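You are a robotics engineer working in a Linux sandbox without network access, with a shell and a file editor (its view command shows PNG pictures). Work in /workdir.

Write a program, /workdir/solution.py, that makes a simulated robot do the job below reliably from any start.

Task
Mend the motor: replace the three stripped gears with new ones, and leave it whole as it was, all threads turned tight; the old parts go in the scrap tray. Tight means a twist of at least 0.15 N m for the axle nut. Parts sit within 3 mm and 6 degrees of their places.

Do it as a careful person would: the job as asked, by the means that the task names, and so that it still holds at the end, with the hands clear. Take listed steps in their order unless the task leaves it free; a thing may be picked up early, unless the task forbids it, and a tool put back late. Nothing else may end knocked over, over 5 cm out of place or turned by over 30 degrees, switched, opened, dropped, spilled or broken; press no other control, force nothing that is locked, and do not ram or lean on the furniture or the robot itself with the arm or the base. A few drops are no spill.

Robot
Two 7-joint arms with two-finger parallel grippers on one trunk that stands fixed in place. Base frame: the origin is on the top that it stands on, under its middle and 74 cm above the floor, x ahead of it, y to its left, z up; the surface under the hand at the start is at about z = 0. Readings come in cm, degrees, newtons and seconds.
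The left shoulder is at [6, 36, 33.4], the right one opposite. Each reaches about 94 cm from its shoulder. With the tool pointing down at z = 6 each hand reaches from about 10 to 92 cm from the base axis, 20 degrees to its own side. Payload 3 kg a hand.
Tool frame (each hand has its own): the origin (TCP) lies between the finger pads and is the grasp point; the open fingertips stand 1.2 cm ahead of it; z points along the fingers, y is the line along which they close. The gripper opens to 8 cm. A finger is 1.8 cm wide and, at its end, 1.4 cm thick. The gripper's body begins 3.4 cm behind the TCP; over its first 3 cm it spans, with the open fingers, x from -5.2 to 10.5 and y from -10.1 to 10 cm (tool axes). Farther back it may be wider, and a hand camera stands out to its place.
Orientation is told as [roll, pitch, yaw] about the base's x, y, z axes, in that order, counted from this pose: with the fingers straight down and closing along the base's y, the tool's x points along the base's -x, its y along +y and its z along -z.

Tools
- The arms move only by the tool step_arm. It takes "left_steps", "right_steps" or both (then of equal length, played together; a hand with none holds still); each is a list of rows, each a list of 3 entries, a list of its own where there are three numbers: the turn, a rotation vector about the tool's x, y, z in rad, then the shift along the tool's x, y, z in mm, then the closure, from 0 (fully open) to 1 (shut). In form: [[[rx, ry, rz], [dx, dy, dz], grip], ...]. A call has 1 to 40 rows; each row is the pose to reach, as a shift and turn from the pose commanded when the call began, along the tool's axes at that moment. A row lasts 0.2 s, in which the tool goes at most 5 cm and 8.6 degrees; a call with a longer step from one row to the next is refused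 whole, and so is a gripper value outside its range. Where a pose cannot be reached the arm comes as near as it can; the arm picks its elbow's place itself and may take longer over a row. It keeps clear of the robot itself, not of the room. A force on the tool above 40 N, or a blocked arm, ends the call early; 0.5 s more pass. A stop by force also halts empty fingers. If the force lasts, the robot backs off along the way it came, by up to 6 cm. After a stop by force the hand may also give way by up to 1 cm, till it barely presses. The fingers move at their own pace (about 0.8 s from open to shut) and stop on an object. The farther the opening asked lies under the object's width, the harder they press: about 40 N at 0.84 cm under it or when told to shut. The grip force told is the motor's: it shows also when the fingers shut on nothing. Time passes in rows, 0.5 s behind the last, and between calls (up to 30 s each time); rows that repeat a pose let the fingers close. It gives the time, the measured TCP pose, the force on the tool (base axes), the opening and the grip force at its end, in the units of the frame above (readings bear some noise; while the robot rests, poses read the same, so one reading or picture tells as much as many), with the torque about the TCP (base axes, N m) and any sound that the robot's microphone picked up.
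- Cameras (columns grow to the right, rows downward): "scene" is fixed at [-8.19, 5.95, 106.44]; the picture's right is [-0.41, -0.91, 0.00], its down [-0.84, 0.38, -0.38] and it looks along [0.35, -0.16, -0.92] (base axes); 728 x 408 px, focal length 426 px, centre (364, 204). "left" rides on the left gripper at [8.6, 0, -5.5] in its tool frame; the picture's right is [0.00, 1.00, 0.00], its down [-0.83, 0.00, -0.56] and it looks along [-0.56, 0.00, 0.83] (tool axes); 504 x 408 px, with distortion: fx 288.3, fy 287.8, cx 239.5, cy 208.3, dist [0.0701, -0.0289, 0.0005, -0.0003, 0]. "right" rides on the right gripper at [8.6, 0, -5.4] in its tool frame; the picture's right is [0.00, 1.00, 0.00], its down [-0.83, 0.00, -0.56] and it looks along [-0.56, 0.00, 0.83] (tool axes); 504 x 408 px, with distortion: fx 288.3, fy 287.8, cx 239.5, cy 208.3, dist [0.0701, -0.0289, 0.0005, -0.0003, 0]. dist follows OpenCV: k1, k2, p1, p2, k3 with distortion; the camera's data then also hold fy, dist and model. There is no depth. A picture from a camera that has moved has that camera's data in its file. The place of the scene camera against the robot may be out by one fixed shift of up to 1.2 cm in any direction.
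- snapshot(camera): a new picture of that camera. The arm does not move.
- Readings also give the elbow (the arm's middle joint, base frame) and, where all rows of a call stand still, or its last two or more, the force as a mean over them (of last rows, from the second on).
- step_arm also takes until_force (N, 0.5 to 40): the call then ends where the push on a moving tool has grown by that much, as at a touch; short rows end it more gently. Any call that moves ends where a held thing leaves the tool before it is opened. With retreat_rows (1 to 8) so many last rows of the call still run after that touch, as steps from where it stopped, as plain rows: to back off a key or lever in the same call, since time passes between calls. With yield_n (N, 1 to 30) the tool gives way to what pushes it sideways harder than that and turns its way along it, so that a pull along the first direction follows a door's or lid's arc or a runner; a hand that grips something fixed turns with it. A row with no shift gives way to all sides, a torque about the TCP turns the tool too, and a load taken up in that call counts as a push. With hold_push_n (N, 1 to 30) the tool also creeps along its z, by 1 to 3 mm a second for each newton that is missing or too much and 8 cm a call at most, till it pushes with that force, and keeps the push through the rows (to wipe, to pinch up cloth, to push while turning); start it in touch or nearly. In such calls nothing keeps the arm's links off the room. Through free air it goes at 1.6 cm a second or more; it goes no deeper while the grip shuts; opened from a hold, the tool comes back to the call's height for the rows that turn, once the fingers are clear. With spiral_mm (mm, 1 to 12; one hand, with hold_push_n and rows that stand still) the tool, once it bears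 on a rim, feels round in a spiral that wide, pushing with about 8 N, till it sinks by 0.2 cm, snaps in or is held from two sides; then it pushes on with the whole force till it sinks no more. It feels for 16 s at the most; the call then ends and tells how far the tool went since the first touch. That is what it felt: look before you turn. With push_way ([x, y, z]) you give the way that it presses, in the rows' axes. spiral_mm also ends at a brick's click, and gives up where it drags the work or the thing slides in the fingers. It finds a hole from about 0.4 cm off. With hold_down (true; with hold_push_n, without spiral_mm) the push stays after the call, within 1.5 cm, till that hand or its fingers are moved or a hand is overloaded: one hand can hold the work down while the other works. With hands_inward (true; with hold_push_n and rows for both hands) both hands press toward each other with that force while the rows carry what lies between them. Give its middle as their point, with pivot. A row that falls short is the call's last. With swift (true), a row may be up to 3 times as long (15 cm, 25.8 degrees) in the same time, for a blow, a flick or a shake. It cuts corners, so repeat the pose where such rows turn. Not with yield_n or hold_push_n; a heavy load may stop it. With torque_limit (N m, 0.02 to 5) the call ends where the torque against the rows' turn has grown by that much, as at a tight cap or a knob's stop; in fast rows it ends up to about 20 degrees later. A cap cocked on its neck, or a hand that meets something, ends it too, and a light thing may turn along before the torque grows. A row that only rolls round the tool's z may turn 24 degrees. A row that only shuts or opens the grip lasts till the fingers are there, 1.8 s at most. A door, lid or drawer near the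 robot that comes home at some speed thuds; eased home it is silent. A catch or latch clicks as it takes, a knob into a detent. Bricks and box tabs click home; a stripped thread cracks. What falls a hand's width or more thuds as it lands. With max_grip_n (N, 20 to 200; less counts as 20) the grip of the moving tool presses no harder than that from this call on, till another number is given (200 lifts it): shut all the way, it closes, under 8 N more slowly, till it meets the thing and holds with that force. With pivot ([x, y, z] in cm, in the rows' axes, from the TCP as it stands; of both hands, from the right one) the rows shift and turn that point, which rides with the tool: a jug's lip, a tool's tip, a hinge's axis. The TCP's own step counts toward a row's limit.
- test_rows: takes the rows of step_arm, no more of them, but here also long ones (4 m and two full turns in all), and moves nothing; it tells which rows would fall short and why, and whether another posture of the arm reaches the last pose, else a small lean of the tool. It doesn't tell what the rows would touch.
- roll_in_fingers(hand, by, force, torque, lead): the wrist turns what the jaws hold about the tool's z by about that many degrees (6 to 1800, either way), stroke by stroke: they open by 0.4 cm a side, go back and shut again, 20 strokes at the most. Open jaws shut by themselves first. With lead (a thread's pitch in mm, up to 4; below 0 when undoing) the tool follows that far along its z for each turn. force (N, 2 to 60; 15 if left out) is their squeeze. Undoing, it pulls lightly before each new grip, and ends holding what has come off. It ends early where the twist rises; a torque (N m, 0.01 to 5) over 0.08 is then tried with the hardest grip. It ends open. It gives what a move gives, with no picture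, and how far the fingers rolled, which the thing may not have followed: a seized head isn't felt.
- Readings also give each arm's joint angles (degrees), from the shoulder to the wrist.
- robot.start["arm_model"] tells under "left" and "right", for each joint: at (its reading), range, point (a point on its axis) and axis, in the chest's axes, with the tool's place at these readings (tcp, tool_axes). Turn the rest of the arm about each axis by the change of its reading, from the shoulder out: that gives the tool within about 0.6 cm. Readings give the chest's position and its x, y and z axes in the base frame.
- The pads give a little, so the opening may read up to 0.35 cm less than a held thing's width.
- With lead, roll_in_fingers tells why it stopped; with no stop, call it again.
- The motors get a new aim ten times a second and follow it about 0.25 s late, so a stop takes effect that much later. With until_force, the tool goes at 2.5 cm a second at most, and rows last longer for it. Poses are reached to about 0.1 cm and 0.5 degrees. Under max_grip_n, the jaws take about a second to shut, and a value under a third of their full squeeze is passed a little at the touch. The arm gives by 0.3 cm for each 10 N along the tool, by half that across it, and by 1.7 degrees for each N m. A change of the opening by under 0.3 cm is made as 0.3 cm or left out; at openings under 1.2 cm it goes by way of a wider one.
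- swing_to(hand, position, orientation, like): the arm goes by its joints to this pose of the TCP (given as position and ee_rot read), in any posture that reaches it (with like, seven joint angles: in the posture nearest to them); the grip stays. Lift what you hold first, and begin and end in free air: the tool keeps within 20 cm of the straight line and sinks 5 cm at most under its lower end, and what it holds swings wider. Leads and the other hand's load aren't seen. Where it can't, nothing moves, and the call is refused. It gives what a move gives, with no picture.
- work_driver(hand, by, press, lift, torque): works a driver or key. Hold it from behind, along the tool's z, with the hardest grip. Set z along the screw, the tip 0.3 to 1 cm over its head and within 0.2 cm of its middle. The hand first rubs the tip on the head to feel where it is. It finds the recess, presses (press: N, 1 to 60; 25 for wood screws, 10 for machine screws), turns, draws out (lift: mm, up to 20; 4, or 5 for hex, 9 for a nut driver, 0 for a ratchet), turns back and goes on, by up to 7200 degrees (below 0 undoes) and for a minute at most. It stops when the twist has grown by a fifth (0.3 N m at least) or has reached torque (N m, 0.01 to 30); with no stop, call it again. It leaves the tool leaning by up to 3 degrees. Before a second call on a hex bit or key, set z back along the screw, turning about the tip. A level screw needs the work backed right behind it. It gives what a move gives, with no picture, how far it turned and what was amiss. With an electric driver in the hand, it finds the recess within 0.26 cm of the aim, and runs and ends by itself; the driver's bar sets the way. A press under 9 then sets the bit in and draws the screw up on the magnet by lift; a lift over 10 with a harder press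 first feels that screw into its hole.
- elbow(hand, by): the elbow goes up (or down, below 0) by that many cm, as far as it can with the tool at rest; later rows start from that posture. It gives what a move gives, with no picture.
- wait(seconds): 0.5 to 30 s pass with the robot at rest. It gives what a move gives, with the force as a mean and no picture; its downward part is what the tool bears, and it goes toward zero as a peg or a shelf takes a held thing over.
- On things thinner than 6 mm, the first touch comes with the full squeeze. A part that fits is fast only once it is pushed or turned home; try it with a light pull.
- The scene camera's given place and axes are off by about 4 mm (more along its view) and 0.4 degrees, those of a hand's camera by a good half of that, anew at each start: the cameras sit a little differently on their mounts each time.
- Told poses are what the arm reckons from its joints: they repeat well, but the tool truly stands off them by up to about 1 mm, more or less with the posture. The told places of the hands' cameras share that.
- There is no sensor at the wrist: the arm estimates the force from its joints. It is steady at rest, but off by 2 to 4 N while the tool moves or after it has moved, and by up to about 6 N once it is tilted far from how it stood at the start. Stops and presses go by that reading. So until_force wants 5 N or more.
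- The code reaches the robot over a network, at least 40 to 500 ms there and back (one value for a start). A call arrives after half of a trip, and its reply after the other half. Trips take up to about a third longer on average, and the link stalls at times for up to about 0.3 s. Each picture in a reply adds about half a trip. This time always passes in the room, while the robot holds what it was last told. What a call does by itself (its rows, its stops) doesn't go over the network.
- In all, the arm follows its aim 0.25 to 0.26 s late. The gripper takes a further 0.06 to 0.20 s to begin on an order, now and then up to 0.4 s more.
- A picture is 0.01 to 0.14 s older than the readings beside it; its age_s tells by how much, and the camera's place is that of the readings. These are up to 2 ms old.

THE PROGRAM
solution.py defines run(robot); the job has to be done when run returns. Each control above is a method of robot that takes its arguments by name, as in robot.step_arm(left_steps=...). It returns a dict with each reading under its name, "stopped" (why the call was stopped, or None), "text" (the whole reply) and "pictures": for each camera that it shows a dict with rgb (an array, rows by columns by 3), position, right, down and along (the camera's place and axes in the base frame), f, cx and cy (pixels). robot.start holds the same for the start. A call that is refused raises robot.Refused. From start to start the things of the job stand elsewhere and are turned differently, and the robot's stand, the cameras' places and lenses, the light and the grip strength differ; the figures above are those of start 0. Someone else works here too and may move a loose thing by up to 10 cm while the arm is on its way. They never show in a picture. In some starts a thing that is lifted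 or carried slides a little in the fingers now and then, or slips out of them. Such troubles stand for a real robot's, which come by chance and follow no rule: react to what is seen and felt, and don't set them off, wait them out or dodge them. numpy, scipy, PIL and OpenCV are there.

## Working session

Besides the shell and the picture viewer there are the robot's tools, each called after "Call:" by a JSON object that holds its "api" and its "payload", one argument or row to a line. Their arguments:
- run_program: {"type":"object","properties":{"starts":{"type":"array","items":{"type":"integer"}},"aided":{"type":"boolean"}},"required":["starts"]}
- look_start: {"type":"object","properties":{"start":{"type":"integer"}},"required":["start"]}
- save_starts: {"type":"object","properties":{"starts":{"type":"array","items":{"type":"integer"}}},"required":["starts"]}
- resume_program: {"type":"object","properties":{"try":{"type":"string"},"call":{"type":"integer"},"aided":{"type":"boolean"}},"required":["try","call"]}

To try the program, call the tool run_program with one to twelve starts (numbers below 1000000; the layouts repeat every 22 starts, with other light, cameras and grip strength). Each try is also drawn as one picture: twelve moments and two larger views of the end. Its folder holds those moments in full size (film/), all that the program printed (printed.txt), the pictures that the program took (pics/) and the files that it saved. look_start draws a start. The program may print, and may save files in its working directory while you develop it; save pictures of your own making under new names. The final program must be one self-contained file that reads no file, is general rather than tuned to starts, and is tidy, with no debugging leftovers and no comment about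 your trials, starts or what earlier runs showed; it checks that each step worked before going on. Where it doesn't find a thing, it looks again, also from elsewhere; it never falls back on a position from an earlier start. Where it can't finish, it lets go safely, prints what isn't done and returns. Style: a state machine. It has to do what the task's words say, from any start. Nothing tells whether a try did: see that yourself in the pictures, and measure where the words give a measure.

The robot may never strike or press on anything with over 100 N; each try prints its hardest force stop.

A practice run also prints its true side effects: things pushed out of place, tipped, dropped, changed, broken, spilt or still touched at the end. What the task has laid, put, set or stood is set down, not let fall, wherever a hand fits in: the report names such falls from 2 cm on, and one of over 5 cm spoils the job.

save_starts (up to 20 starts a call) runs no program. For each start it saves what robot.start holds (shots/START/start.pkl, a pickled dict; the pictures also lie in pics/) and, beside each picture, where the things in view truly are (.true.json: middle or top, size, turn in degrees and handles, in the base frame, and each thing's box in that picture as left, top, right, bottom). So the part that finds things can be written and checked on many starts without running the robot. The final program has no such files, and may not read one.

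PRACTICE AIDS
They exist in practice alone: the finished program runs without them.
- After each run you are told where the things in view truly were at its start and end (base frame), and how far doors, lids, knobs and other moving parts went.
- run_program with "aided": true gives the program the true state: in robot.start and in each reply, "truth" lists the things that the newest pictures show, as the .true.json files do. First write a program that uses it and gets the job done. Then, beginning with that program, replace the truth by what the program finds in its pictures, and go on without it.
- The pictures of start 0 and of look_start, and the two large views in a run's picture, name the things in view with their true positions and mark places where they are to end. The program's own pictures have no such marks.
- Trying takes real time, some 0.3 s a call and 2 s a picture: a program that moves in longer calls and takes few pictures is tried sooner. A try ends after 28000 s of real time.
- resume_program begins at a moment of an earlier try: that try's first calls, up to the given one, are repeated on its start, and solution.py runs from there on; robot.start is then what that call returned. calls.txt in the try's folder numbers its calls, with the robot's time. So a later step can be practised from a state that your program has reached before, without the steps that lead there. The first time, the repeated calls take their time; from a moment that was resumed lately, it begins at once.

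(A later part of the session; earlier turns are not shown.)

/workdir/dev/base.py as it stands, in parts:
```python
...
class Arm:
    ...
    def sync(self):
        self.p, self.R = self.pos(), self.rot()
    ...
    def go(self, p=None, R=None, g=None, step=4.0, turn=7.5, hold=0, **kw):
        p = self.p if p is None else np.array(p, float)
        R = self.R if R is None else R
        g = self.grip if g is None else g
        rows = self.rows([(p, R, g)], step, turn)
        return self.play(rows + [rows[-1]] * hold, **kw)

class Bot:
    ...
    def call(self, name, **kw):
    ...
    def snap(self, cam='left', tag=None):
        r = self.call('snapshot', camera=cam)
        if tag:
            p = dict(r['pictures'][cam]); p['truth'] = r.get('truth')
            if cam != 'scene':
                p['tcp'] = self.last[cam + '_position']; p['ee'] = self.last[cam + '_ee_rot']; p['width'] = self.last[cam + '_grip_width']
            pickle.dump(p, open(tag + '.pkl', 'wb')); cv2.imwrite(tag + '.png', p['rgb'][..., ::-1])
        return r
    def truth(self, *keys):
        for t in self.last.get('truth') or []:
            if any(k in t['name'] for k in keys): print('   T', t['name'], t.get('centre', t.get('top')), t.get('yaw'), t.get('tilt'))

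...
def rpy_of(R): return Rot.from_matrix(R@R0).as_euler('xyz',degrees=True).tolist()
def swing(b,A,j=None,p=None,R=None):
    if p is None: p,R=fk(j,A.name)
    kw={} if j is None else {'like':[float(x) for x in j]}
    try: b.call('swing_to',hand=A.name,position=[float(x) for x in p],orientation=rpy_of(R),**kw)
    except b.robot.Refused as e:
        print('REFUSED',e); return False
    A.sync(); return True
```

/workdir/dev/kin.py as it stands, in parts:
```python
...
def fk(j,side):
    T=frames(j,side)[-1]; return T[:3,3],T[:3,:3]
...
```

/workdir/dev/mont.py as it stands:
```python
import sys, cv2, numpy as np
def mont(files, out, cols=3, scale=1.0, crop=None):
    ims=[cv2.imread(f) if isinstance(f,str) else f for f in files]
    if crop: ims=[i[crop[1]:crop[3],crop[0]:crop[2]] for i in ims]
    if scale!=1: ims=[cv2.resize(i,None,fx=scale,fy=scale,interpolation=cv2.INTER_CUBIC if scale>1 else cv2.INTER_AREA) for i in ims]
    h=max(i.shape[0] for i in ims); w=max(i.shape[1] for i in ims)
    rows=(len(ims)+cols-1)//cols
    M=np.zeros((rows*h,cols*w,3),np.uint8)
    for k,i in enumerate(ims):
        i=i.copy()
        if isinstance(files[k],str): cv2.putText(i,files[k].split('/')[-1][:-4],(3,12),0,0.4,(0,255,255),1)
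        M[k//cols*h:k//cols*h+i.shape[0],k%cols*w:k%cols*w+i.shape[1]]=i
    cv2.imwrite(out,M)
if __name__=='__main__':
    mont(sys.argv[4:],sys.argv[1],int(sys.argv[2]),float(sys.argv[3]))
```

View /workdir/v/a.png

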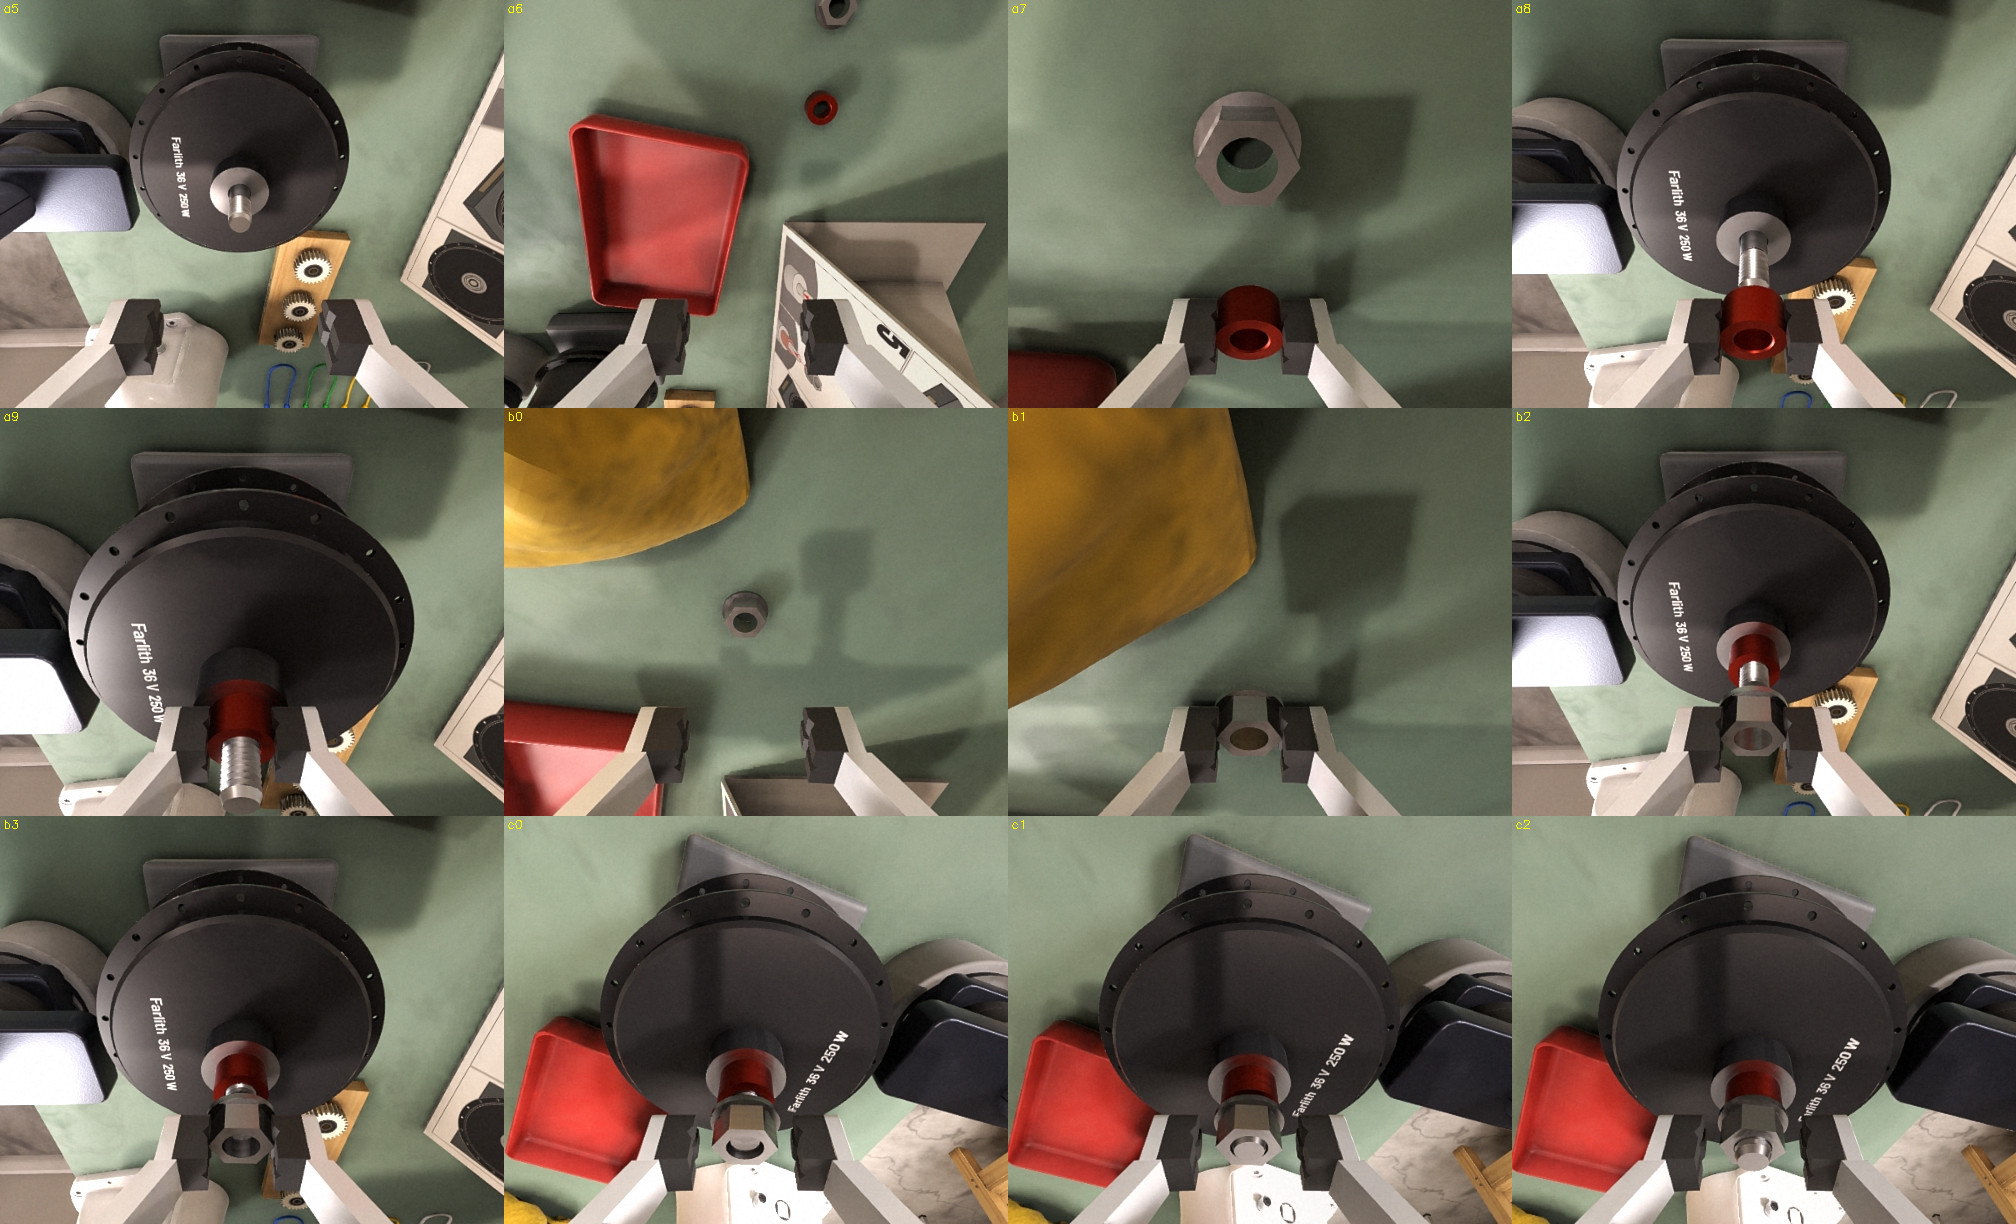

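```bash
cd /workdir; tail -1 runs/017_start4/calls.txt; cat > solution.py <<'E'
import sys; sys.path.insert(0,'/workdir/dev')
from base import *
def run(robot):
    b=Bot(robot); L=b.L; L.grip=0.58
    c=np.array([15,2,0.])
    def T(tag,*k):
        b.snap('left',tag); b.truth(*k)
    for i,t in enumerate((0.3,0.4,0.5,0.7,1.0,1.5)):
        r=b.call('roll_in_fingers',hand='left',by=90,force=30,lead=1.75,torque=t); L.sync(); T(f'c{i}','nut','shell')
    print(r['text'])
E
```

```text
309 838.0 s snapshot
```

Call:
{"api": "resume_program", "payload": {
  "try": "017_start4",
  "call": 309,
  "aided": true
}}

```text
start 4: the program ran to its end; ended at 945 s after 12 calls; force stops 0; side effects: none; picture: runs/018_start4/film.png
truly, at the start (base frame, cm): planet gear middle [23.6, -14.4, 2.9], turned -95.0 degrees; planet gear middle [22.9, -21.8, 2.9], turned -64.0 degrees; planet gear middle [22.2, -29.3, 2.9], turned -33.0 degrees; hub shell middle [15.0, 2.0, 9.0], turned -90.0 degrees; axle nut middle [15.0, 2.0, 14.9], turned -90.0 degrees; mot scrap top [24.6, 22.5, 0.4], turned -101.0 degrees; hub motor leaflet middle [44.0, 2.0, 13.3], turned -90.0 degrees
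truly, at the end (base frame, cm): planet gear middle [23.6, -14.4, 2.9], turned -95.0 degrees; planet gear middle [22.9, -21.8, 2.9], turned -64.0 degrees; planet gear middle [22.2, -29.3, 2.9], turned -33.0 degrees; hub shell middle [15.0, 2.0, 9.0], turned -91.0 degrees; axle spacer middle [15.0, 2.0, 13.6], turned -92.0 degrees; axle nut middle [15.0, 2.0, 14.9], turned -117.0 degrees; hub motor core middle [15.0, 2.0, 8.0], turned -90.0 degrees; scrap tray middle [24.6, 22.5, 1.5], turned -101.0 degrees; gear board middle [22.9, -21.8, 1.5], turned -95.0 degrees; hub motor leaflet middle [45.8, 1.9, 13.3], turned -90.0 degrees
.5, 1.7, -1.1] [-0.1, 0.09, 0.0] 2.99 0.0 [64.9, -13.9, 11.6, 164.6, 6.6, 29.3, -109.6]  ['fingers rolled: 90.0', 'strokes: 4']
## 4 None snapshot {'camera': 'left'}   
   T hub shell [15.0, 2.0, 9.0] -91.0 0
   T axle nut [15.0, 2.0, 14.9] -115.0 0
## 5 893.2 roll_in_fingers {'by': 90, 'force': 30, 'lead': 1.75, 'torque': 0.5} [15.01, 2.01, 15.76] [0.3, -0.3, 120.4] [-0.1, 1.3, -1.1] [-0.2, 0.07, 0.07] 3.38 0.0 [73.0, -13.6, 2.4, 164.6, 1.9, 29.2, -166.0]  ['fingers rolled: 90.0', 'strokes: 3']
## 6 None snapshot {'camera': 'left'}   
   T hub shell [15.0, 2.0, 9.0] -91.0 0
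   T axle nut [15.0, 2.0, 14.9] -115.0 0
## 7 908.0 roll_in_fingers {'by': 90, 'force': 30, 'lead': 1.75, 'torque': 0.7} [15.01, 1.96, 15.81] [0.0, 0.2, 91.9] [2.4, 1.1, 1.7] [-0.09, 0.11, 0.05] 3.35 0.0 [76.7, -13.8, -1.7, 164.7, -0.6, 28.9, -192.5]  ['fingers rolled: 90.0', 'strokes: 2']
## 8 None snapshot {'camera': 'left'}   
   T hub shell [15.0, 2.0, 9.0] -91.0 0
   T axle nut [15.0, 2.0, 14.9] -116.0 0
## 9 929.6 roll_in_fingers {'by': 90, 'force': 30, 'lead': 1.75, 'torque': 1.0} [15.01, 1.98, 15.75] [0.0, 0.1, 123.1] [2.2, 0.5, -0.6] [-0.15, 0.41, 0.14] 2.99 0.1 [71.9, -13.7, 3.7, 164.7, 1.8, 28.8, -163.0]  ['fingers rolled: 90.0', 'strokes: 2']
## 10 None snapshot {'camera': 'left'}   
   T hub shell [15.0, 2.0, 9.0] -91.0 0
   T axle nut [15.0, 2.0, 14.9] -117.0 0
## 11 944.2 roll_in_fingers {'by': 90, 'force': 30, 'lead': 1.75, 'torque': 1.5} [15.0, 1.97, 15.79] [0.0, 0.3, 93.3] [0.6, 0.5, -0.2] [-0.11, 0.0, -0.01] 3.35 0.1 [76.0, -13.7, -1.0, 164.8, -0.3, 28.6, -191.3]  ['fingers rolled: 90.0', 'strokes: 2']
## 12 None snapshot {'camera': 'left'}   
   T hub shell [15.0, 2.0, 9.0] -91.0 0
   T axle nut [15.0, 2.0, 14.9] -117.0 0
t: 944.2
left_position: [15.0, 1.97, 15.79]
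left_ee_rot: [0.0, 0.3, 93.3]
left_force: [0.6, 0.5, -0.2]
left_mean force: [0.63, 0.49, -0.25]
left_torque: [-0.11, 0.0, -0.01]
left_grip_width: 3.35
left_grip_force: 0.1
left_joint angles: [76.0, -13.7, -1.0, 164.8, -0.3, 28.6, -191.3]
left_elbow: [6.33, 35.51, 66.09]
right_position: [62.41, -30.02, 40.46]
right_ee_rot: [-0.2, 0.1, 0.1]
right_force: [-0.7, 1.5, 0.2]
right_mean force: [-0.69, 1.53, 0.22]
right_torque: [-0.03, -0.04, 0.0]
right_grip_width: 7.99
right_grip_force: 0.0
right_joint angles: [3.9, 1.1, 2.2, 106.4, -0.2, 72.6, 6.1]
right_elbow: [14.8, -35.09, 64.79]
chest position: [0.01, 0.0, 33.41]
chest axes: [[1.0, 0.0, 0.0], [0.0, 1.0, 0.0], [0.0, 0.0, 1.0]]
fingers rolled: 90.0
strokes: 2
```

```bash
cd /workdir; grep -v "16.7, -0.9\|16.7, 4.9\|snapshot" runs/018_start4/printed.txt | grep "until\|roll\| T " | cut -c1-620
```

```text
## 1 850.1 roll_in_fingers {'by': 90, 'force': 30, 'lead': 1.75, 'torque': 0.3} [14.97, 1.98, 15.76] [0.1, -0.4, -142.3] [2.2, 0.0, 0.3] [0.07, 0.25, -0.11] 2.95 0.1 [59.8, -14.2, 17.4, 164.6, 9.4, 29.1, -73.8] STOP the twist at the wrist rose to the torque asked for ['fingers rolled: 1.0', 'strokes: 2', 'stopped: the twist at the wrist rose to the torque asked for']
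   T hub shell [15.0, 2.0, 9.0] -90.0 0
   T axle nut [15.0, 2.0, 14.9] -112.0 0
## 3 876.2 roll_in_fingers {'by': 90, 'force': 30, 'lead': 1.75, 'torque': 0.4} [14.97, 2.01, 15.75] [0.0, -0.5, -179.9] [0.5, 1.7, -1.1] [-0.1, 0.09, 0.0] 2.99 0.0 [64.9, -13.9, 11.6, 164.6, 6.6, 29.3, -109.6]  ['fingers rolled: 90.0', 'strokes: 4']
   T hub shell [15.0, 2.0, 9.0] -91.0 0
   T axle nut [15.0, 2.0, 14.9] -115.0 0
## 5 893.2 roll_in_fingers {'by': 90, 'force': 30, 'lead': 1.75, 'torque': 0.5} [15.01, 2.01, 15.76] [0.3, -0.3, 120.4] [-0.1, 1.3, -1.1] [-0.2, 0.07, 0.07] 3.38 0.0 [73.0, -13.6, 2.4, 164.6, 1.9, 29.2, -166.0]  ['fingers rolled: 90.0', 'strokes: 3']
   T hub shell [15.0, 2.0, 9.0] -91.0 0
   T axle nut [15.0, 2.0, 14.9] -115.0 0
## 7 908.0 roll_in_fingers {'by': 90, 'force': 30, 'lead': 1.75, 'torque': 0.7} [15.01, 1.96, 15.81] [0.0, 0.2, 91.9] [2.4, 1.1, 1.7] [-0.09, 0.11, 0.05] 3.35 0.0 [76.7, -13.8, -1.7, 164.7, -0.6, 28.9, -192.5]  ['fingers rolled: 90.0', 'strokes: 2']
   T hub shell [15.0, 2.0, 9.0] -91.0 0
   T axle nut [15.0, 2.0, 14.9] -116.0 0
## 9 929.6 roll_in_fingers {'by': 90, 'force': 30, 'lead': 1.75, 'torque': 1.0} [15.01, 1.98, 15.75] [0.0, 0.1, 123.1] [2.2, 0.5, -0.6] [-0.15, 0.41, 0.14] 2.99 0.1 [71.9, -13.7, 3.7, 164.7, 1.8, 28.8, -163.0]  ['fingers rolled: 90.0', 'strokes: 2']
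   T hub shell [15.0, 2.0, 9.0] -91.0 0
   T axle nut [15.0, 2.0, 14.9] -117.0 0
## 11 944.2 roll_in_fingers {'by': 90, 'force': 30, 'lead': 1.75, 'torque': 1.5} [15.0, 1.97, 15.79] [0.0, 0.3, 93.3] [0.6, 0.5, -0.2] [-0.11, 0.0, -0.01] 3.35 0.1 [76.0, -13.7, -1.0, 164.8, -0.3, 28.6, -191.3]  ['fingers rolled: 90.0', 'strokes: 2']
   T hub shell [15.0, 2.0, 9.0] -91.0 0
   T axle nut [15.0, 2.0, 14.9] -117.0 0
fingers rolled: 90.0
```

```bash
cd /workdir; python - <<'E'
import json,glob,pickle,numpy as np
for i in range(22):
    T={}
    gs=set()
    for s in (i,i+22):
        for f in glob.glob(f'shots/{s}/pics/*.true.json'):
            for t in json.load(open(f))['things']:
                T[t['name']]=t
                if t['name']=='planet gear': gs.add(tuple(t['centre'][:2])+(t['yaw'],))
    st=pickle.load(open(f'shots/{i}/start.pkl','rb'))
    tr=T.get('mot scrap') ; lf=T.get('hub motor leaflet')
    m=(T.get('hub shell') or T.get('axle nut'))['centre'][1]
    print(i,m,'tray',tr and (tr['top'][:2],tr['yaw']),'gears',sorted(gs,key=lambda g:-g[1]),'leaf',lf and (lf['centre'][:2],lf['yaw']),'L',np.round(st['left_position']),'R',np.round(st['right_position']))
print(sorted(T))
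E
```

```text
0 -8.0 tray ([23.6, 16.8], -75.0) gears [(25.6, -20.7, -96.0), (24.8, -28.2, -65.0), (24.0, -35.6, -34.0)] leaf ([44.0, -8.0], -90.0) L [49.  0. 37.] R [ 43. -47.  36.]
1 -8.0 tray ([21.4, 12.5], -94.0) gears [(27.3, -22.9, -106.0), (25.2, -30.1, -75.0), (23.1, -37.3, -44.0)] leaf ([44.4, -8.1], -88.0) L [52. -3. 35.] R [ 34. -44.  37.]
2 -8.0 tray ([22.0, 15.1], -82.0) gears [(23.8, -20.5, -95.0), (23.2, -28.0, -64.0), (22.5, -35.5, -33.0)] leaf ([44.2, -6.6], -94.0) L [48. -9. 37.] R [ 38. -50.  40.]
3 2.0 tray None gears [(21.3, -15.4, -92.0), (21.0, -22.9, -61.0), (20.8, -30.3, -30.0)] leaf ([44.1, 2.6], -75.0) L [56. 22. 44.] R [ 69. -36.  39.]
4 2.0 tray ([24.6, 22.5], -101.0) gears [(23.6, -14.4, -95.0), (22.9, -21.8, -64.0), (22.2, -29.3, -33.0)] leaf ([44.0, 2.0], -90.0) L [54. 17. 43.] R [ 62. -30.  40.]
5 -8.0 tray ([23.1, 17.3], -88.0) gears [(27.3, -24.5, -103.0), (25.7, -31.8, -72.0), (25.6, -31.8, -72.0), (24.0, -39.1, -41.0)] leaf ([45.1, -6.3], -85.0) L [53. -5. 35.] R [ 42. -47.  35.]
6 -8.0 tray ([20.5, 17.9], -106.0) gears [(24.9, -26.1, -82.0), (26.0, -33.6, -51.0), (27.0, -41.0, -20.0)] leaf ([44.4, -8.2], -90.0) L [48. -4. 37.] R [ 39. -51.  38.]
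7 -8.0 tray ([18.2, 17.6], -115.0) gears [(27.0, -22.8, -100.0), (25.7, -30.2, -69.0), (24.4, -37.6, -38.0)] leaf ([43.8, -6.0], -91.0) L [48. -9. 42.] R [ 34. -52.  39.]
8 2.0 tray ([24.4, 27.1], -101.0) gears [(22.4, -14.7, -88.0), (22.7, -22.2, -57.0), (23.0, -29.7, -26.0)] leaf ([45.4, 4.9], -91.0) L [65. 22. 37.] R [ 55. -19.  43.]
9 -8.0 tray None gears [(22.9, -20.7, -93.0), (22.5, -28.2, -62.0), (22.1, -35.7, -31.0)] leaf ([43.0, -7.0], -88.0) L [55. -3. 34.] R [ 36. -43.  40.]
10 12.0 tray ([25.0, 32.9], -92.0) gears [(20.5, -3.2, -80.0), (21.8, -10.6, -49.0), (23.2, -18.0, -18.0)] leaf ([43.3, 12.2], -90.0) L [37. 42. 41.] R [61.  1. 36.]
11 2.0 tray ([25.9, 27.8], -91.0) gears [(23.5, -13.9, -89.0), (23.5, -13.9, -90.0), (23.5, -21.4, -59.0), (23.6, -21.4, -58.0), (23.6, -28.9, -27.0), (23.6, -28.9, -28.0)] leaf ([45.6, 1.9], -85.0) L [48. 22. 37.] R [ 63. -27.  40.]
12 2.0 tray ([22.1, 25.6], -116.0) gears [(25.3, -13.2, -115.0), (22.1, -20.0, -84.0), (18.9, -26.7, -53.0)] leaf ([45.1, 2.6], -93.0) L [54. 18. 38.] R [ 61. -23.  42.]
13 -8.0 tray None gears [(27.0, -25.3, -108.0), (24.7, -32.5, -77.0), (22.3, -39.6, -46.0)] leaf ([44.7, -7.0], -86.0) L [48. -4. 39.] R [ 36. -46.  38.]
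14 -8.0 tray ([22.8, 16.9], -92.0) gears [(26.3, -21.5, -103.0), (24.6, -28.8, -72.0), (22.8, -36.1, -41.0), (22.9, -36.1, -41.0)] leaf ([43.8, -4.6], -89.0) L [48. -9. 39.] R [ 45. -47.  44.]
15 2.0 tray ([23.4, 27.6], -97.0) gears [(23.2, -14.5, -88.0), (23.5, -22.0, -57.0), (23.7, -29.5, -26.0), (23.8, -29.5, -26.0)] leaf ([44.0, 3.9], -87.0) L [64. 27. 43.] R [ 55. -22.  40.]
16 -8.0 tray ([21.7, 16.3], -70.0) gears [(23.4, -20.8, -97.0), (22.4, -28.2, -66.0), (21.5, -35.7, -35.0)] leaf ([45.3, -7.8], -86.0) L [48. -7. 39.] R [ 34. -50.  36.]
17 -8.0 tray ([18.6, 15.3], -96.0) gears [(22.8, -24.4, -84.0), (23.6, -31.8, -53.0), (24.4, -39.3, -22.0)] leaf ([45.2, -6.9], -87.0) L [48. -6. 38.] R [ 43. -49.  44.]
18 -8.0 tray ([24.2, 14.8], -80.0) gears [(25.7, -24.9, -90.0), (25.6, -32.4, -59.0), (25.6, -39.9, -28.0)] leaf ([44.5, -5.8], -87.0) L [48. -6. 42.] R [ 38. -41.  45.]
19 -8.0 tray ([19.4, 16.0], -109.0) gears [(25.0, -22.9, -88.0), (25.2, -30.4, -57.0), (25.4, -37.9, -26.0)] leaf ([45.3, -7.0], -96.0) L [48. -5. 39.] R [ 35. -49.  39.]
20 2.0 tray ([24.0, 25.9], -94.0) gears [(22.3, -13.9, -98.0), (21.3, -21.3, -67.0), (20.3, -28.7, -36.0)] leaf None L [63. 29. 45.] R [ 63. -27.  35.]
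21 -8.0 tray ([24.0, 13.7], -80.0) gears [(23.9, -21.7, -76.0), (25.6, -28.9, -45.0), (27.4, -36.2, -14.0)] leaf ([43.9, -4.6], -89.0) L [48. -1. 35.] R [ 41. -45.  39.]
['axle nut', 'blue lead', 'gear board', 'green lead', 'hub motor leaflet', 'hub shell', 'mot scrap', 'planet gear', 'white lead', 'white plug', 'yellow lead', 'yellow plug']
```

```bash
cd /workdir; cat > dev/topv.py <<'E'
import pickle,numpy as np,cv2,sys
sys.path.insert(0,'dev')
from mont import mont
def top(p,z=0,res=0.3):
    xs=np.arange(85,-10,-res); ys=np.arange(75,-75,-res)
    X,Y=np.meshgrid(xs,ys,indexing='ij'); P=np.stack([X,Y,np.full_like(X,z)],-1)-np.array(p['position'])
    d=P@np.array(p['along']); u=p['cx']+p['f']*(P@np.array(p['right']))/d; v=p['cy']+p['f']*(P@np.array(p['down']))/d
    im=cv2.remap(p['rgb'][...,::-1].copy(),u.astype('f4'),v.astype('f4'),cv2.INTER_LINEAR)
    for x in range(0,81,20): cv2.line(im,(0,int((85-x)/res)),(im.shape[1],int((85-x)/res)),(255,255,0),1); cv2.putText(im,str(x),(0,int((85-x)/res)-2),0,.4,(0,255,255))
    for y in range(-60,61,20): cv2.line(im,(int((75-y)/res),0),(int((75-y)/res),im.shape[0]),(255,255,0),1); cv2.putText(im,str(y),(int((75-y)/res)+2,10),0,.4,(0,255,255))
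    return im
ims=[top(pickle.load(open(f'shots/{i}/start.pkl','rb'))['pictures']['scene']) for i in (0,1,3,5,7,8,10,32,12,13,15,21)]
mont(ims,'v/a.png',4)
E
python dev/topv.py; python -c "
import pickle
p=pickle.load(open('shots/0/start.pkl','rb'))
print({k:v for k,v in p['pictures']['left'].items() if k!='rgb'}); print(p.keys())"
```

```text
{'position': array([39.99,  0.2 , 42.21]), 'right': array([ 0.e+00,  1.e+00, -7.e-04]), 'down': array([8.273e-01, 3.000e-04, 5.617e-01]), 'along': array([ 5.617e-01, -6.000e-04, -8.273e-01]), 'f': 288.3, 'cx': 239.5, 'cy': 208.3, 'fy': 287.8, 'dist': array([ 0.0701, -0.0289,  0.0005, -0.0003,  0.    ]), 'model': 'radial', 'age_s': 0.068}
dict_keys(['stopped', 'text', 't', 'left_position', 'left_ee_rot', 'left_force', 'left_torque', 'left_grip_width', 'left_grip_force', 'left_joint angles', 'left_elbow', 'right_position', 'right_ee_rot', 'right_force', 'right_torque', 'right_grip_width', 'right_grip_force', 'right_joint angles', 'right_elbow', 'chest position', 'chest axes', 'pictures', 'arm_model'])
```

View /workdir/v/a.png

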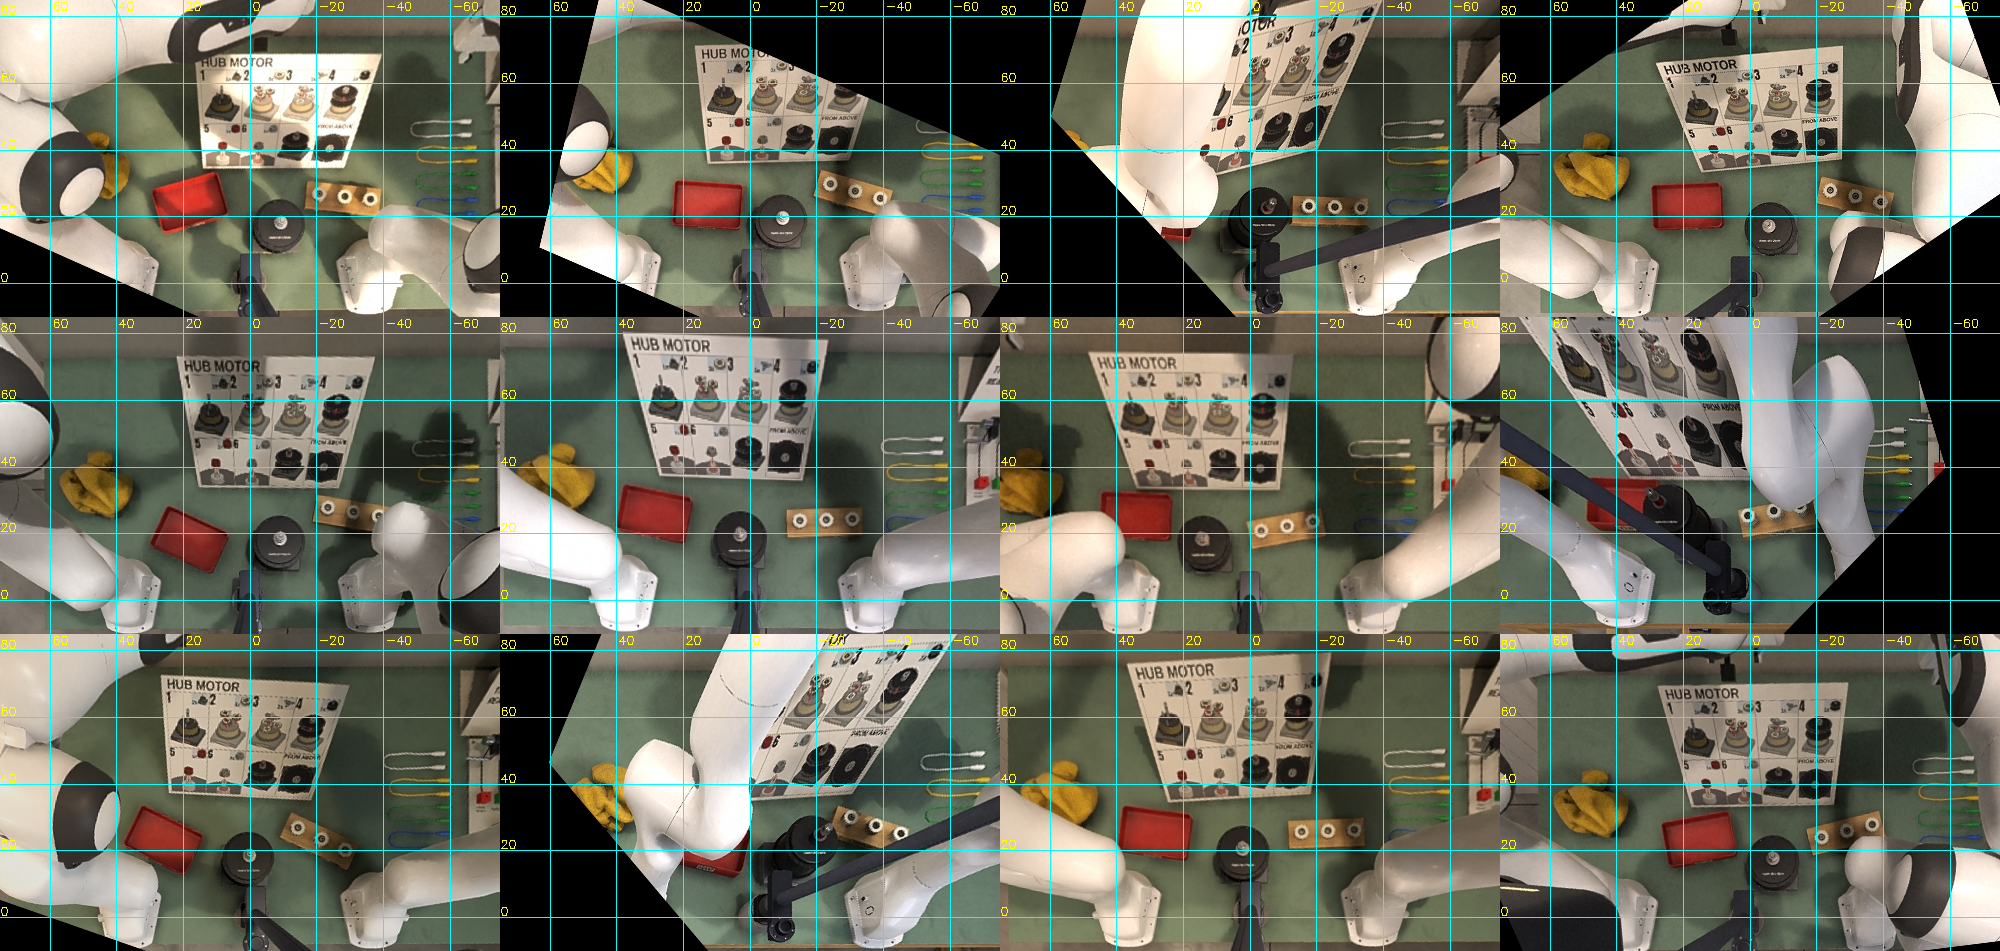

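```bash
cd /workdir; python dev/mont.py v/a.png 2 2 runs/013_start4/p9.png runs/017_start4/a6.png; python - <<'E'
import json,glob,pickle,numpy as np
zs=set()
for f in glob.glob('shots/*/pics/*.true.json'):
    for t in json.load(open(f))['things']:
        if t['name'] in('hub shell','planet gear','hub motor leaflet','gear board'): zs.add((t['name'],tuple(t['foot_top_z']),tuple(t['size'])))
print(zs)
s=pickle.load(open('shots/0/start.pkl','rb')); print(s['arm_model']['left'])
E
```

```text
{('hub shell', (5.0, 13.0), (13.9, 13.9, 8.0)), ('gear board', (0.0, 2.9), (22.0, 8.0, 2.9)), ('hub motor leaflet', (0.0, 26.5), (42.0, 19.3, 26.5)), ('planet gear', (2.3, 3.5), (4.3, 4.3, 1.2))}
{'at': [34.37, 0.21, 5.88, 113.04, 0.01, 66.79, 40.25], 'range': [[-164.0, 164.0], [-99.0, 99.0], [-164.0, 164.0], [6.0, 174.0], [-164.0, 164.0], [-33.0, 179.0], [-209.0, 119.0]], 'point': [[6.0, 36.0, 0.0], [6.0, 36.0, 0.0], [6.1, 35.93, 31.6], [12.39, 30.6, 31.57], [41.8, 5.7, 23.99], [41.8, 5.7, 23.99], [48.51, 0.01, 13.29]], 'axis': [[0.0, 0.0, -1.0], [0.5645, 0.8254, 0.0], [-0.0031, 0.0021, -1.0], [0.6462, 0.7632, -0.0004], [-0.7011, 0.5938, 0.3948], [0.6461, 0.7632, -0.0006], [0.001, -0.0001, 1.0]], 'slides': [False, False, False, False, False, False, False], 'tcp': [48.5, 0.01, 3.29], 'tool_axes': [[-1.0, 0.0, 0.001], [0.0, 1.0, 0.0001], [-0.001, 0.0001, -1.0]]}
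```

View /workdir/v/a.png

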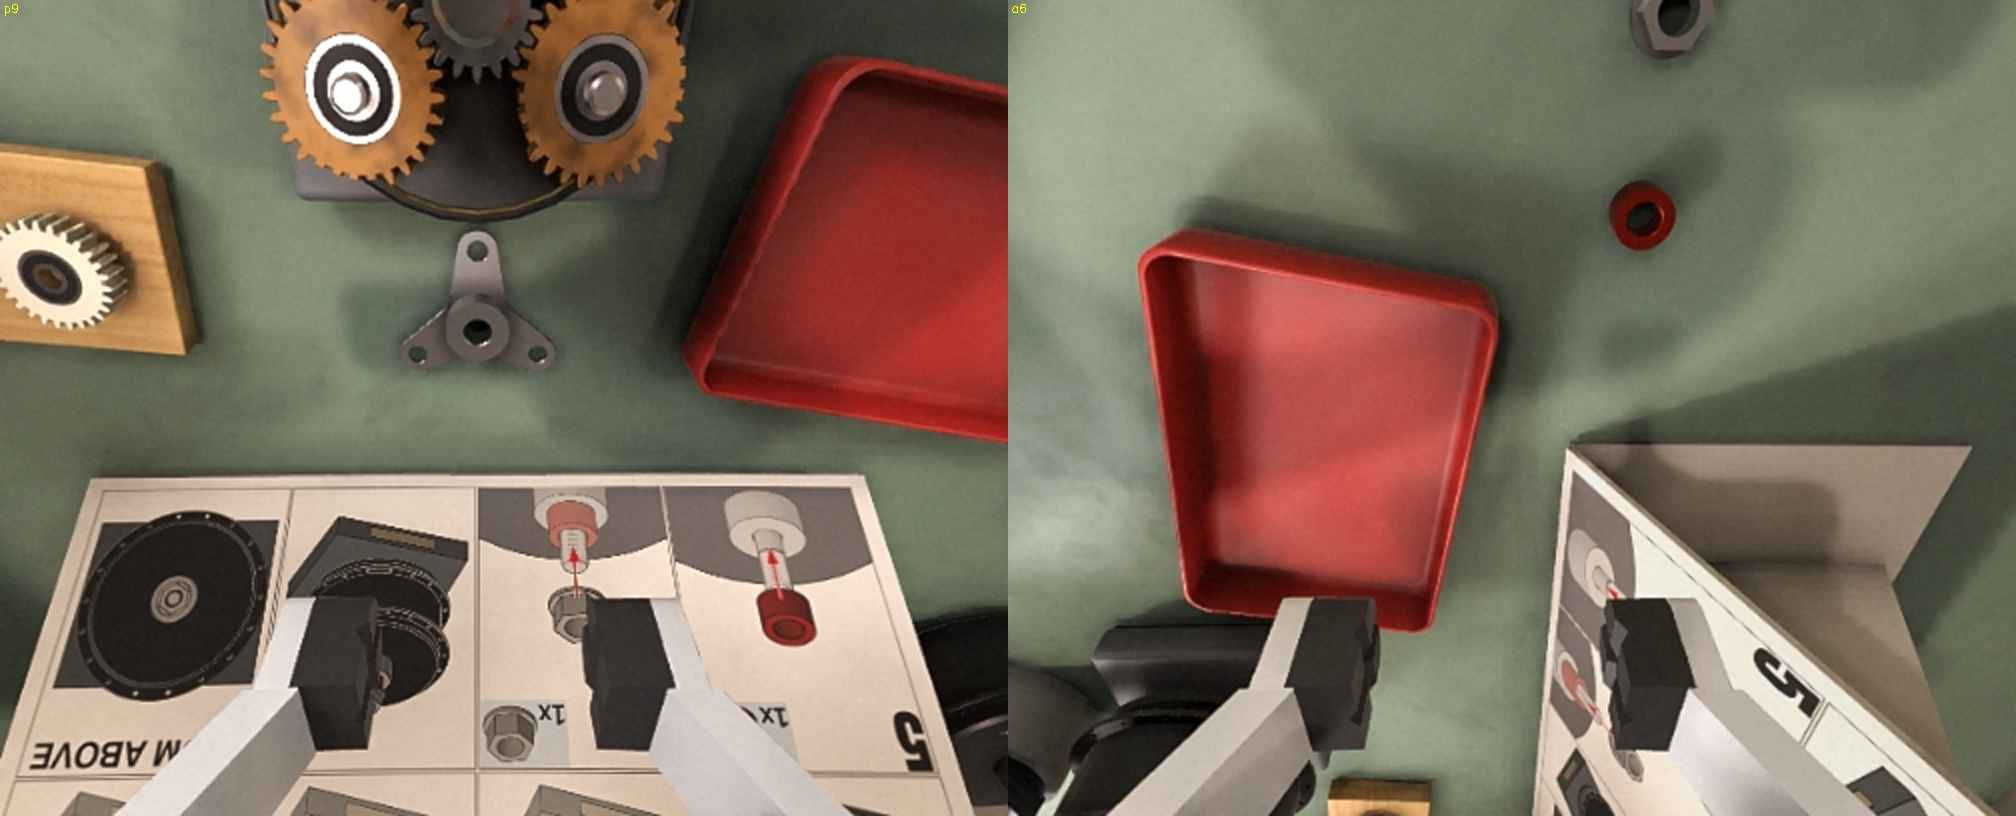

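```bash
cd /workdir; mkdir -p src; cat > src/a_head.py <<'E'
"""Mend the hub motor: take it apart, scrap the stripped gears, fit new ones and close it again.

Lengths are in cm and angles in degrees. A pose is [x, y, z, roll, pitch, yaw] in the base frame.
The pose of a part is that of the middle of its underside. The hand's frame has its origin at the
TCP and lies like the base frame when the fingers point straight down at yaw 0, so its camera
stands on its -x side and a positive pitch leans the hand away from the camera.
"""
from dataclasses import dataclass

import cv2
import numpy as np
from scipy import ndimage
from scipy.spatial.transform import Rotation


# ---------------------------------------------------------------- geometry

def pose_at(xy, z, yaw=0.0, pitch=0.0):
    return np.array([xy[0], xy[1], z, 0.0, pitch, yaw])


def raised(pose, by):
    return pose + [0, 0, by, 0, 0, 0]


def at_height(pose, z):
    return raised(pose, z - pose[2])


def wrap(angle, period=360.0):
    return (angle + period / 2) % period - period / 2


def heading(angle):
    angle = np.radians(angle)
    return np.stack([np.cos(angle), np.sin(angle)], -1)


def bearing(vector):
    return np.degrees(np.arctan2(vector[..., 1], vector[..., 0]))


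def distance(a, b):
    return np.hypot(a[..., 0] - b[..., 0], a[..., 1] - b[..., 1])


def frame(pose):
    matrix = np.eye(4)
    matrix[:3, :3] = Rotation.from_euler('xyz', pose[3:], degrees=True).as_matrix()
    matrix[:3, 3] = pose[:3]
    return matrix


def pose_of(matrix, yaw_near=0.0):
    pose = np.r_[matrix[:3, 3], Rotation.from_matrix(matrix[:3, :3]).as_euler('xyz', degrees=True)]
    pose[5] = yaw_near + wrap(pose[5] - yaw_near)
    return pose


def carried(matrix, points):
    return points @ matrix[:3, :3].T + matrix[:3, 3]


def local(pose, points):
    """Points seen from an upright thing: along its yaw, across it, and their height."""
    along = heading(pose[5])
    offset = points[..., :2] - pose[:2]
    return offset @ along, offset @ [-along[1], along[0]], points[..., 2]


def line_through(poses, step, turn):
    """Evenly spaced poses on the straight lines from the first pose to the last."""
    line = []
    for start, end in zip(poses, poses[1:]):
        change = end - start
        count = max(np.linalg.norm(change[:3]) / step, np.linalg.norm(change[3:]) / turn, 1)
        line += list(np.linspace(start, end, int(np.ceil(count)) + 1)[1:])
    return line


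# ---------------------------------------------------------------- the motor's parts

@dataclass(frozen=True)
class Kind:
    name: str
    radius: float
    height: float
    seat: float         # height of its underside in the motor
    entry: float        # height of its underside where its bore meets the axle or pin
    grip_height: float  # of the TCP over its underside
    width: float        # between the pads
    lean: float = 0.0   # pitch of the hand that keeps the gripper's body clear of the axle


AXLE_TOP = 15.9
PIN_TOP = 10.3
PIN_CIRCLE = 3.375
SUN_TOP = 9.5
SUN_TEETH, GEAR_TEETH, RING_TEETH = 18, 27, 72
THREAD_PITCH_MM = 1.75

NUT = Kind('axle nut', 1.25, 1.2, 14.3, AXLE_TOP, 1.55, 2.0)
SPACER = Kind('spacer', 1.1, 1.3, 13.0, AXLE_TOP, 1.35, 2.15)
SHELL = Kind('hub shell', 7.0, 8.0, 5.0, AXLE_TOP - 6.0, 7.9, 3.4)
PLATE = Kind('retaining plate', 4.3, 1.4, 9.6, AXLE_TOP, 1.93, 2.85, 40.0)
OLD_GEAR = Kind('stripped gear', 2.175, 1.2, 8.3, PIN_TOP, 1.4, 4.2)
NEW_GEAR = Kind('new gear', 2.175, 1.2, 8.3, PIN_TOP, 1.4, 4.2)

PEG_SEAT = 2.3
TRAY_SIZE, TRAY_RIM, TRAY_FLOOR = np.array([20.0, 13.0]), 3.0, 0.4
LEAFLET_WIDTH, LEAFLET_DEPTH, LEAFLET_HEIGHT, LEAFLET_SLOPE = 42.0, 19.3, 26.5, 1.9


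class Setback(Exception):
    """A step did not work out; the job looks again and repeats it."""


class Slipped(Setback):
    """The part has left the fingers."""
E
cat > src/b_arm.py <<'E'
# ---------------------------------------------------------------- the arms

TOOL_AXES = np.array([-1.0, 1.0, -1.0])
SIDES = {'left': 1, 'right': -1}
SHOULDERS = {name: np.array([6.0, 36.0 * side]) for name, side in SIDES.items()}
WRIST = np.array([0.0, 0.0, 20.7])
FULL_OPENING = 8.0


class Arm:
    """One arm. Every move is reckoned from the measured pose, which takes out its lag."""

    def __init__(self, robot, name):
        self.robot, self.name = robot, name
        self.side, self.shoulder = SIDES[name], SHOULDERS[name]
        self.read(robot.start)
        self.opening = self.width

    def read(self, reply):
        def reading(key):
            return np.array(reply[f'{self.name}_{key}'], float)
        self.pose = np.r_[reading('position'), reading('ee_rot')]
        wrist_yaw = bearing(self.pose[:2] - self.shoulder) + self.side * reading('joint angles')[6]
        self.pose[5] = wrist_yaw + wrap(self.pose[5] - wrist_yaw)
        self.width, self.squeeze = reading('grip_width'), reading('grip_force')
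        return reply

    def yaws(self, xy, near, period=360.0):
        """The yaws, whole periods from the given one, that the wrist can take there."""
        middle = bearing(xy[:2] - self.shoulder) - 40 * self.side
        first = middle + wrap(near - middle, period)
        steps = np.arange(-(360 // period), 360 // period + 1)
        return [yaw for yaw in first + period * steps if abs(yaw - middle) < 170]

    def rows(self, poses):
        back = np.linalg.inv(frame(self.pose))
        grip = float(np.clip(1 - self.opening / FULL_OPENING, 0, 1))
        rows = []
        for pose in poses:
            change = back @ frame(pose)
            turn = Rotation.from_matrix(change[:3, :3]).as_rotvec()
            rows.append([(turn * TOOL_AXES).tolist(), (10 * change[:3, 3] * TOOL_AXES).tolist(), grip])
        return {f'{self.name}_steps': rows}

    def step(self, poses, **options):
        holding = self.opening == 0 and self.width > 1
        reply = self.read(self.robot.step_arm(**self.rows(poses), **options))
        if holding and (self.width < 1 or 'left the' in (reply['stopped'] or '')):
            raise Slipped('the part has left the fingers')
        return reply

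    def can_follow(self, path):
        line = line_through([self.pose, *path], step=100, turn=80)
        return 'every row is in reach' in self.robot.test_rows(**self.rows(line))['text']

    def move(self, *path, step=3.5):
        """Goes through free air."""
        line = line_through([self.pose, *path], step, turn=7.0)
        for first in range(0, len(line), 22):
            reply = self.step(line[first:first + 22])
            if reply['stopped'] or np.linalg.norm(self.pose[:3] - line[:first + 22][-1][:3]) > 1:
                raise Setback(reply['stopped'] or 'a pose is out of reach')

    def feel_to(self, pose, step=0.15, force=7):
        """Goes slowly till the pose is reached or the hand meets something. True at a touch."""
        step = max(step, np.linalg.norm(pose[:3] - self.pose[:3]) / 36)
        return bool(self.step(line_through([self.pose, pose], step, turn=1.5), until_force=force)['stopped'])

    def set_opening(self, opening):
        self.opening = opening
        self.step([self.pose])

    def roll(self, by, **options):
        lead = np.copysign(THREAD_PITCH_MM, by)
        reply = self.read(self.robot.roll_in_fingers(hand=self.name, by=by, force=30, lead=lead, **options))
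        self.opening = 0 if self.squeeze > 5 else self.width
        return reply['stopped'] or ''

    def swing_to(self, pose, joints):
        self.read(self.robot.swing_to(hand=self.name, position=pose[:3].tolist(),
                                      orientation=wrap(pose[3:]).tolist(), like=joints))

    def rest(self):
        """Goes up and outward, where it leaves the whole table to the other arm."""
        self.move(at_height(self.pose, max(self.pose[2], 45)))
        self.swing_to(pose_at([39, 41 * self.side], 60), [20, -35, -22, 108, 0, 107, 0])


# ---------------------------------------------------------------- clearance

def hand_points(opening):
    """Points on the outside of the fingers, the gripper's body, its camera and the wrist."""
    def block(xs, ys, zs):
        return np.stack(np.meshgrid(xs, ys, zs), -1).reshape(-1, 3)
    both = np.array([-1, 1])
    around = heading(np.arange(0, 360, 45))
    return np.vstack([
        block(0.9 * both, (opening / 2 + 1.4) * both, [-1.2]),
        block(1.0 * both, (opening / 2 + 1.7) * both, [0.7]),
        block(1.1 * both, (opening / 2 + 2.8) * both, [2.4]),
        block(2.2 * both, np.linspace(-10.1, 10.1, 9), [3.4, 10]),
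        block([5.2], 1.7 * both, [4.5, 9]),
        block([-10.5, -8, -5], 2.3 * both, [3.6, 9]),
        *[np.c_[6.5 * around, np.full(8, z)] for z in (12, 19, 26)]])


def post(xy, radius, top):
    return lambda points: np.maximum(distance(points, xy) - radius, points[..., 2] - top)


def tray_walls(pose):
    def gap(points):
        along, across, z = local(pose, points)
        outside = np.maximum(abs(along) - TRAY_SIZE[0] / 2, abs(across) - TRAY_SIZE[1] / 2)
        return np.maximum(abs(outside + 0.2) - 0.3, z - TRAY_RIM)
    return gap


def leaflet_wedge(pose):
    def gap(points):
        depth, across, z = local(pose, points)
        face = (z - LEAFLET_SLOPE * depth) / np.hypot(1, LEAFLET_SLOPE)
        return np.max([face, abs(across) - LEAFLET_WIDTH / 2, depth - LEAFLET_DEPTH, z - LEAFLET_HEIGHT], 0)
    return gap


def clearance(obstacles, points, poses):
    """The least gap between the obstacles and points that ride with the hand through the poses."""
    poses = np.atleast_2d(poses)
    turns = Rotation.from_euler('xyz', poses[:, 3:], degrees=True).as_matrix()
    placed = np.einsum('nij,kj->nki', turns, points) + poses[:, None, :3]
    return min(gap(placed).min() for gap in obstacles)


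def cramp(arm, poses):
    """By how much the wrist comes nearer to its own shoulder than the elbow comfortably folds."""
    poses = np.atleast_2d(poses)
    wrists = poses[:, :3] + Rotation.from_euler('xyz', poses[:, 3:], degrees=True).apply(WRIST)
    span = np.hypot(distance(wrists, arm.shoulder) - 8.8, wrists[:, 2] - 33.4)
    return max(0.0, 22.0 - span.min())
E
cat > solution.py <<'E'
import sys; sys.path.insert(0,'/workdir/dev')
from base import *
def run(robot):
    b=Bot(robot); L=b.L; R=b.Rr
    for A,s in ((R,-1),(L,1)):
        A.go([A.p[0],A.p[1],45])
        for j in ([20,-35,-22,108,0,107,0],[25,-35,-30,108,0,107,0]):
            print(fk(j,A.name)[0],rpy_of(fk(j,A.name)[1])); swing(b,A,j)
    b.snap('scene','s')
    print(b.call('elbow',hand='left',by=10)['text'])
E
```

```text
(no output)
```

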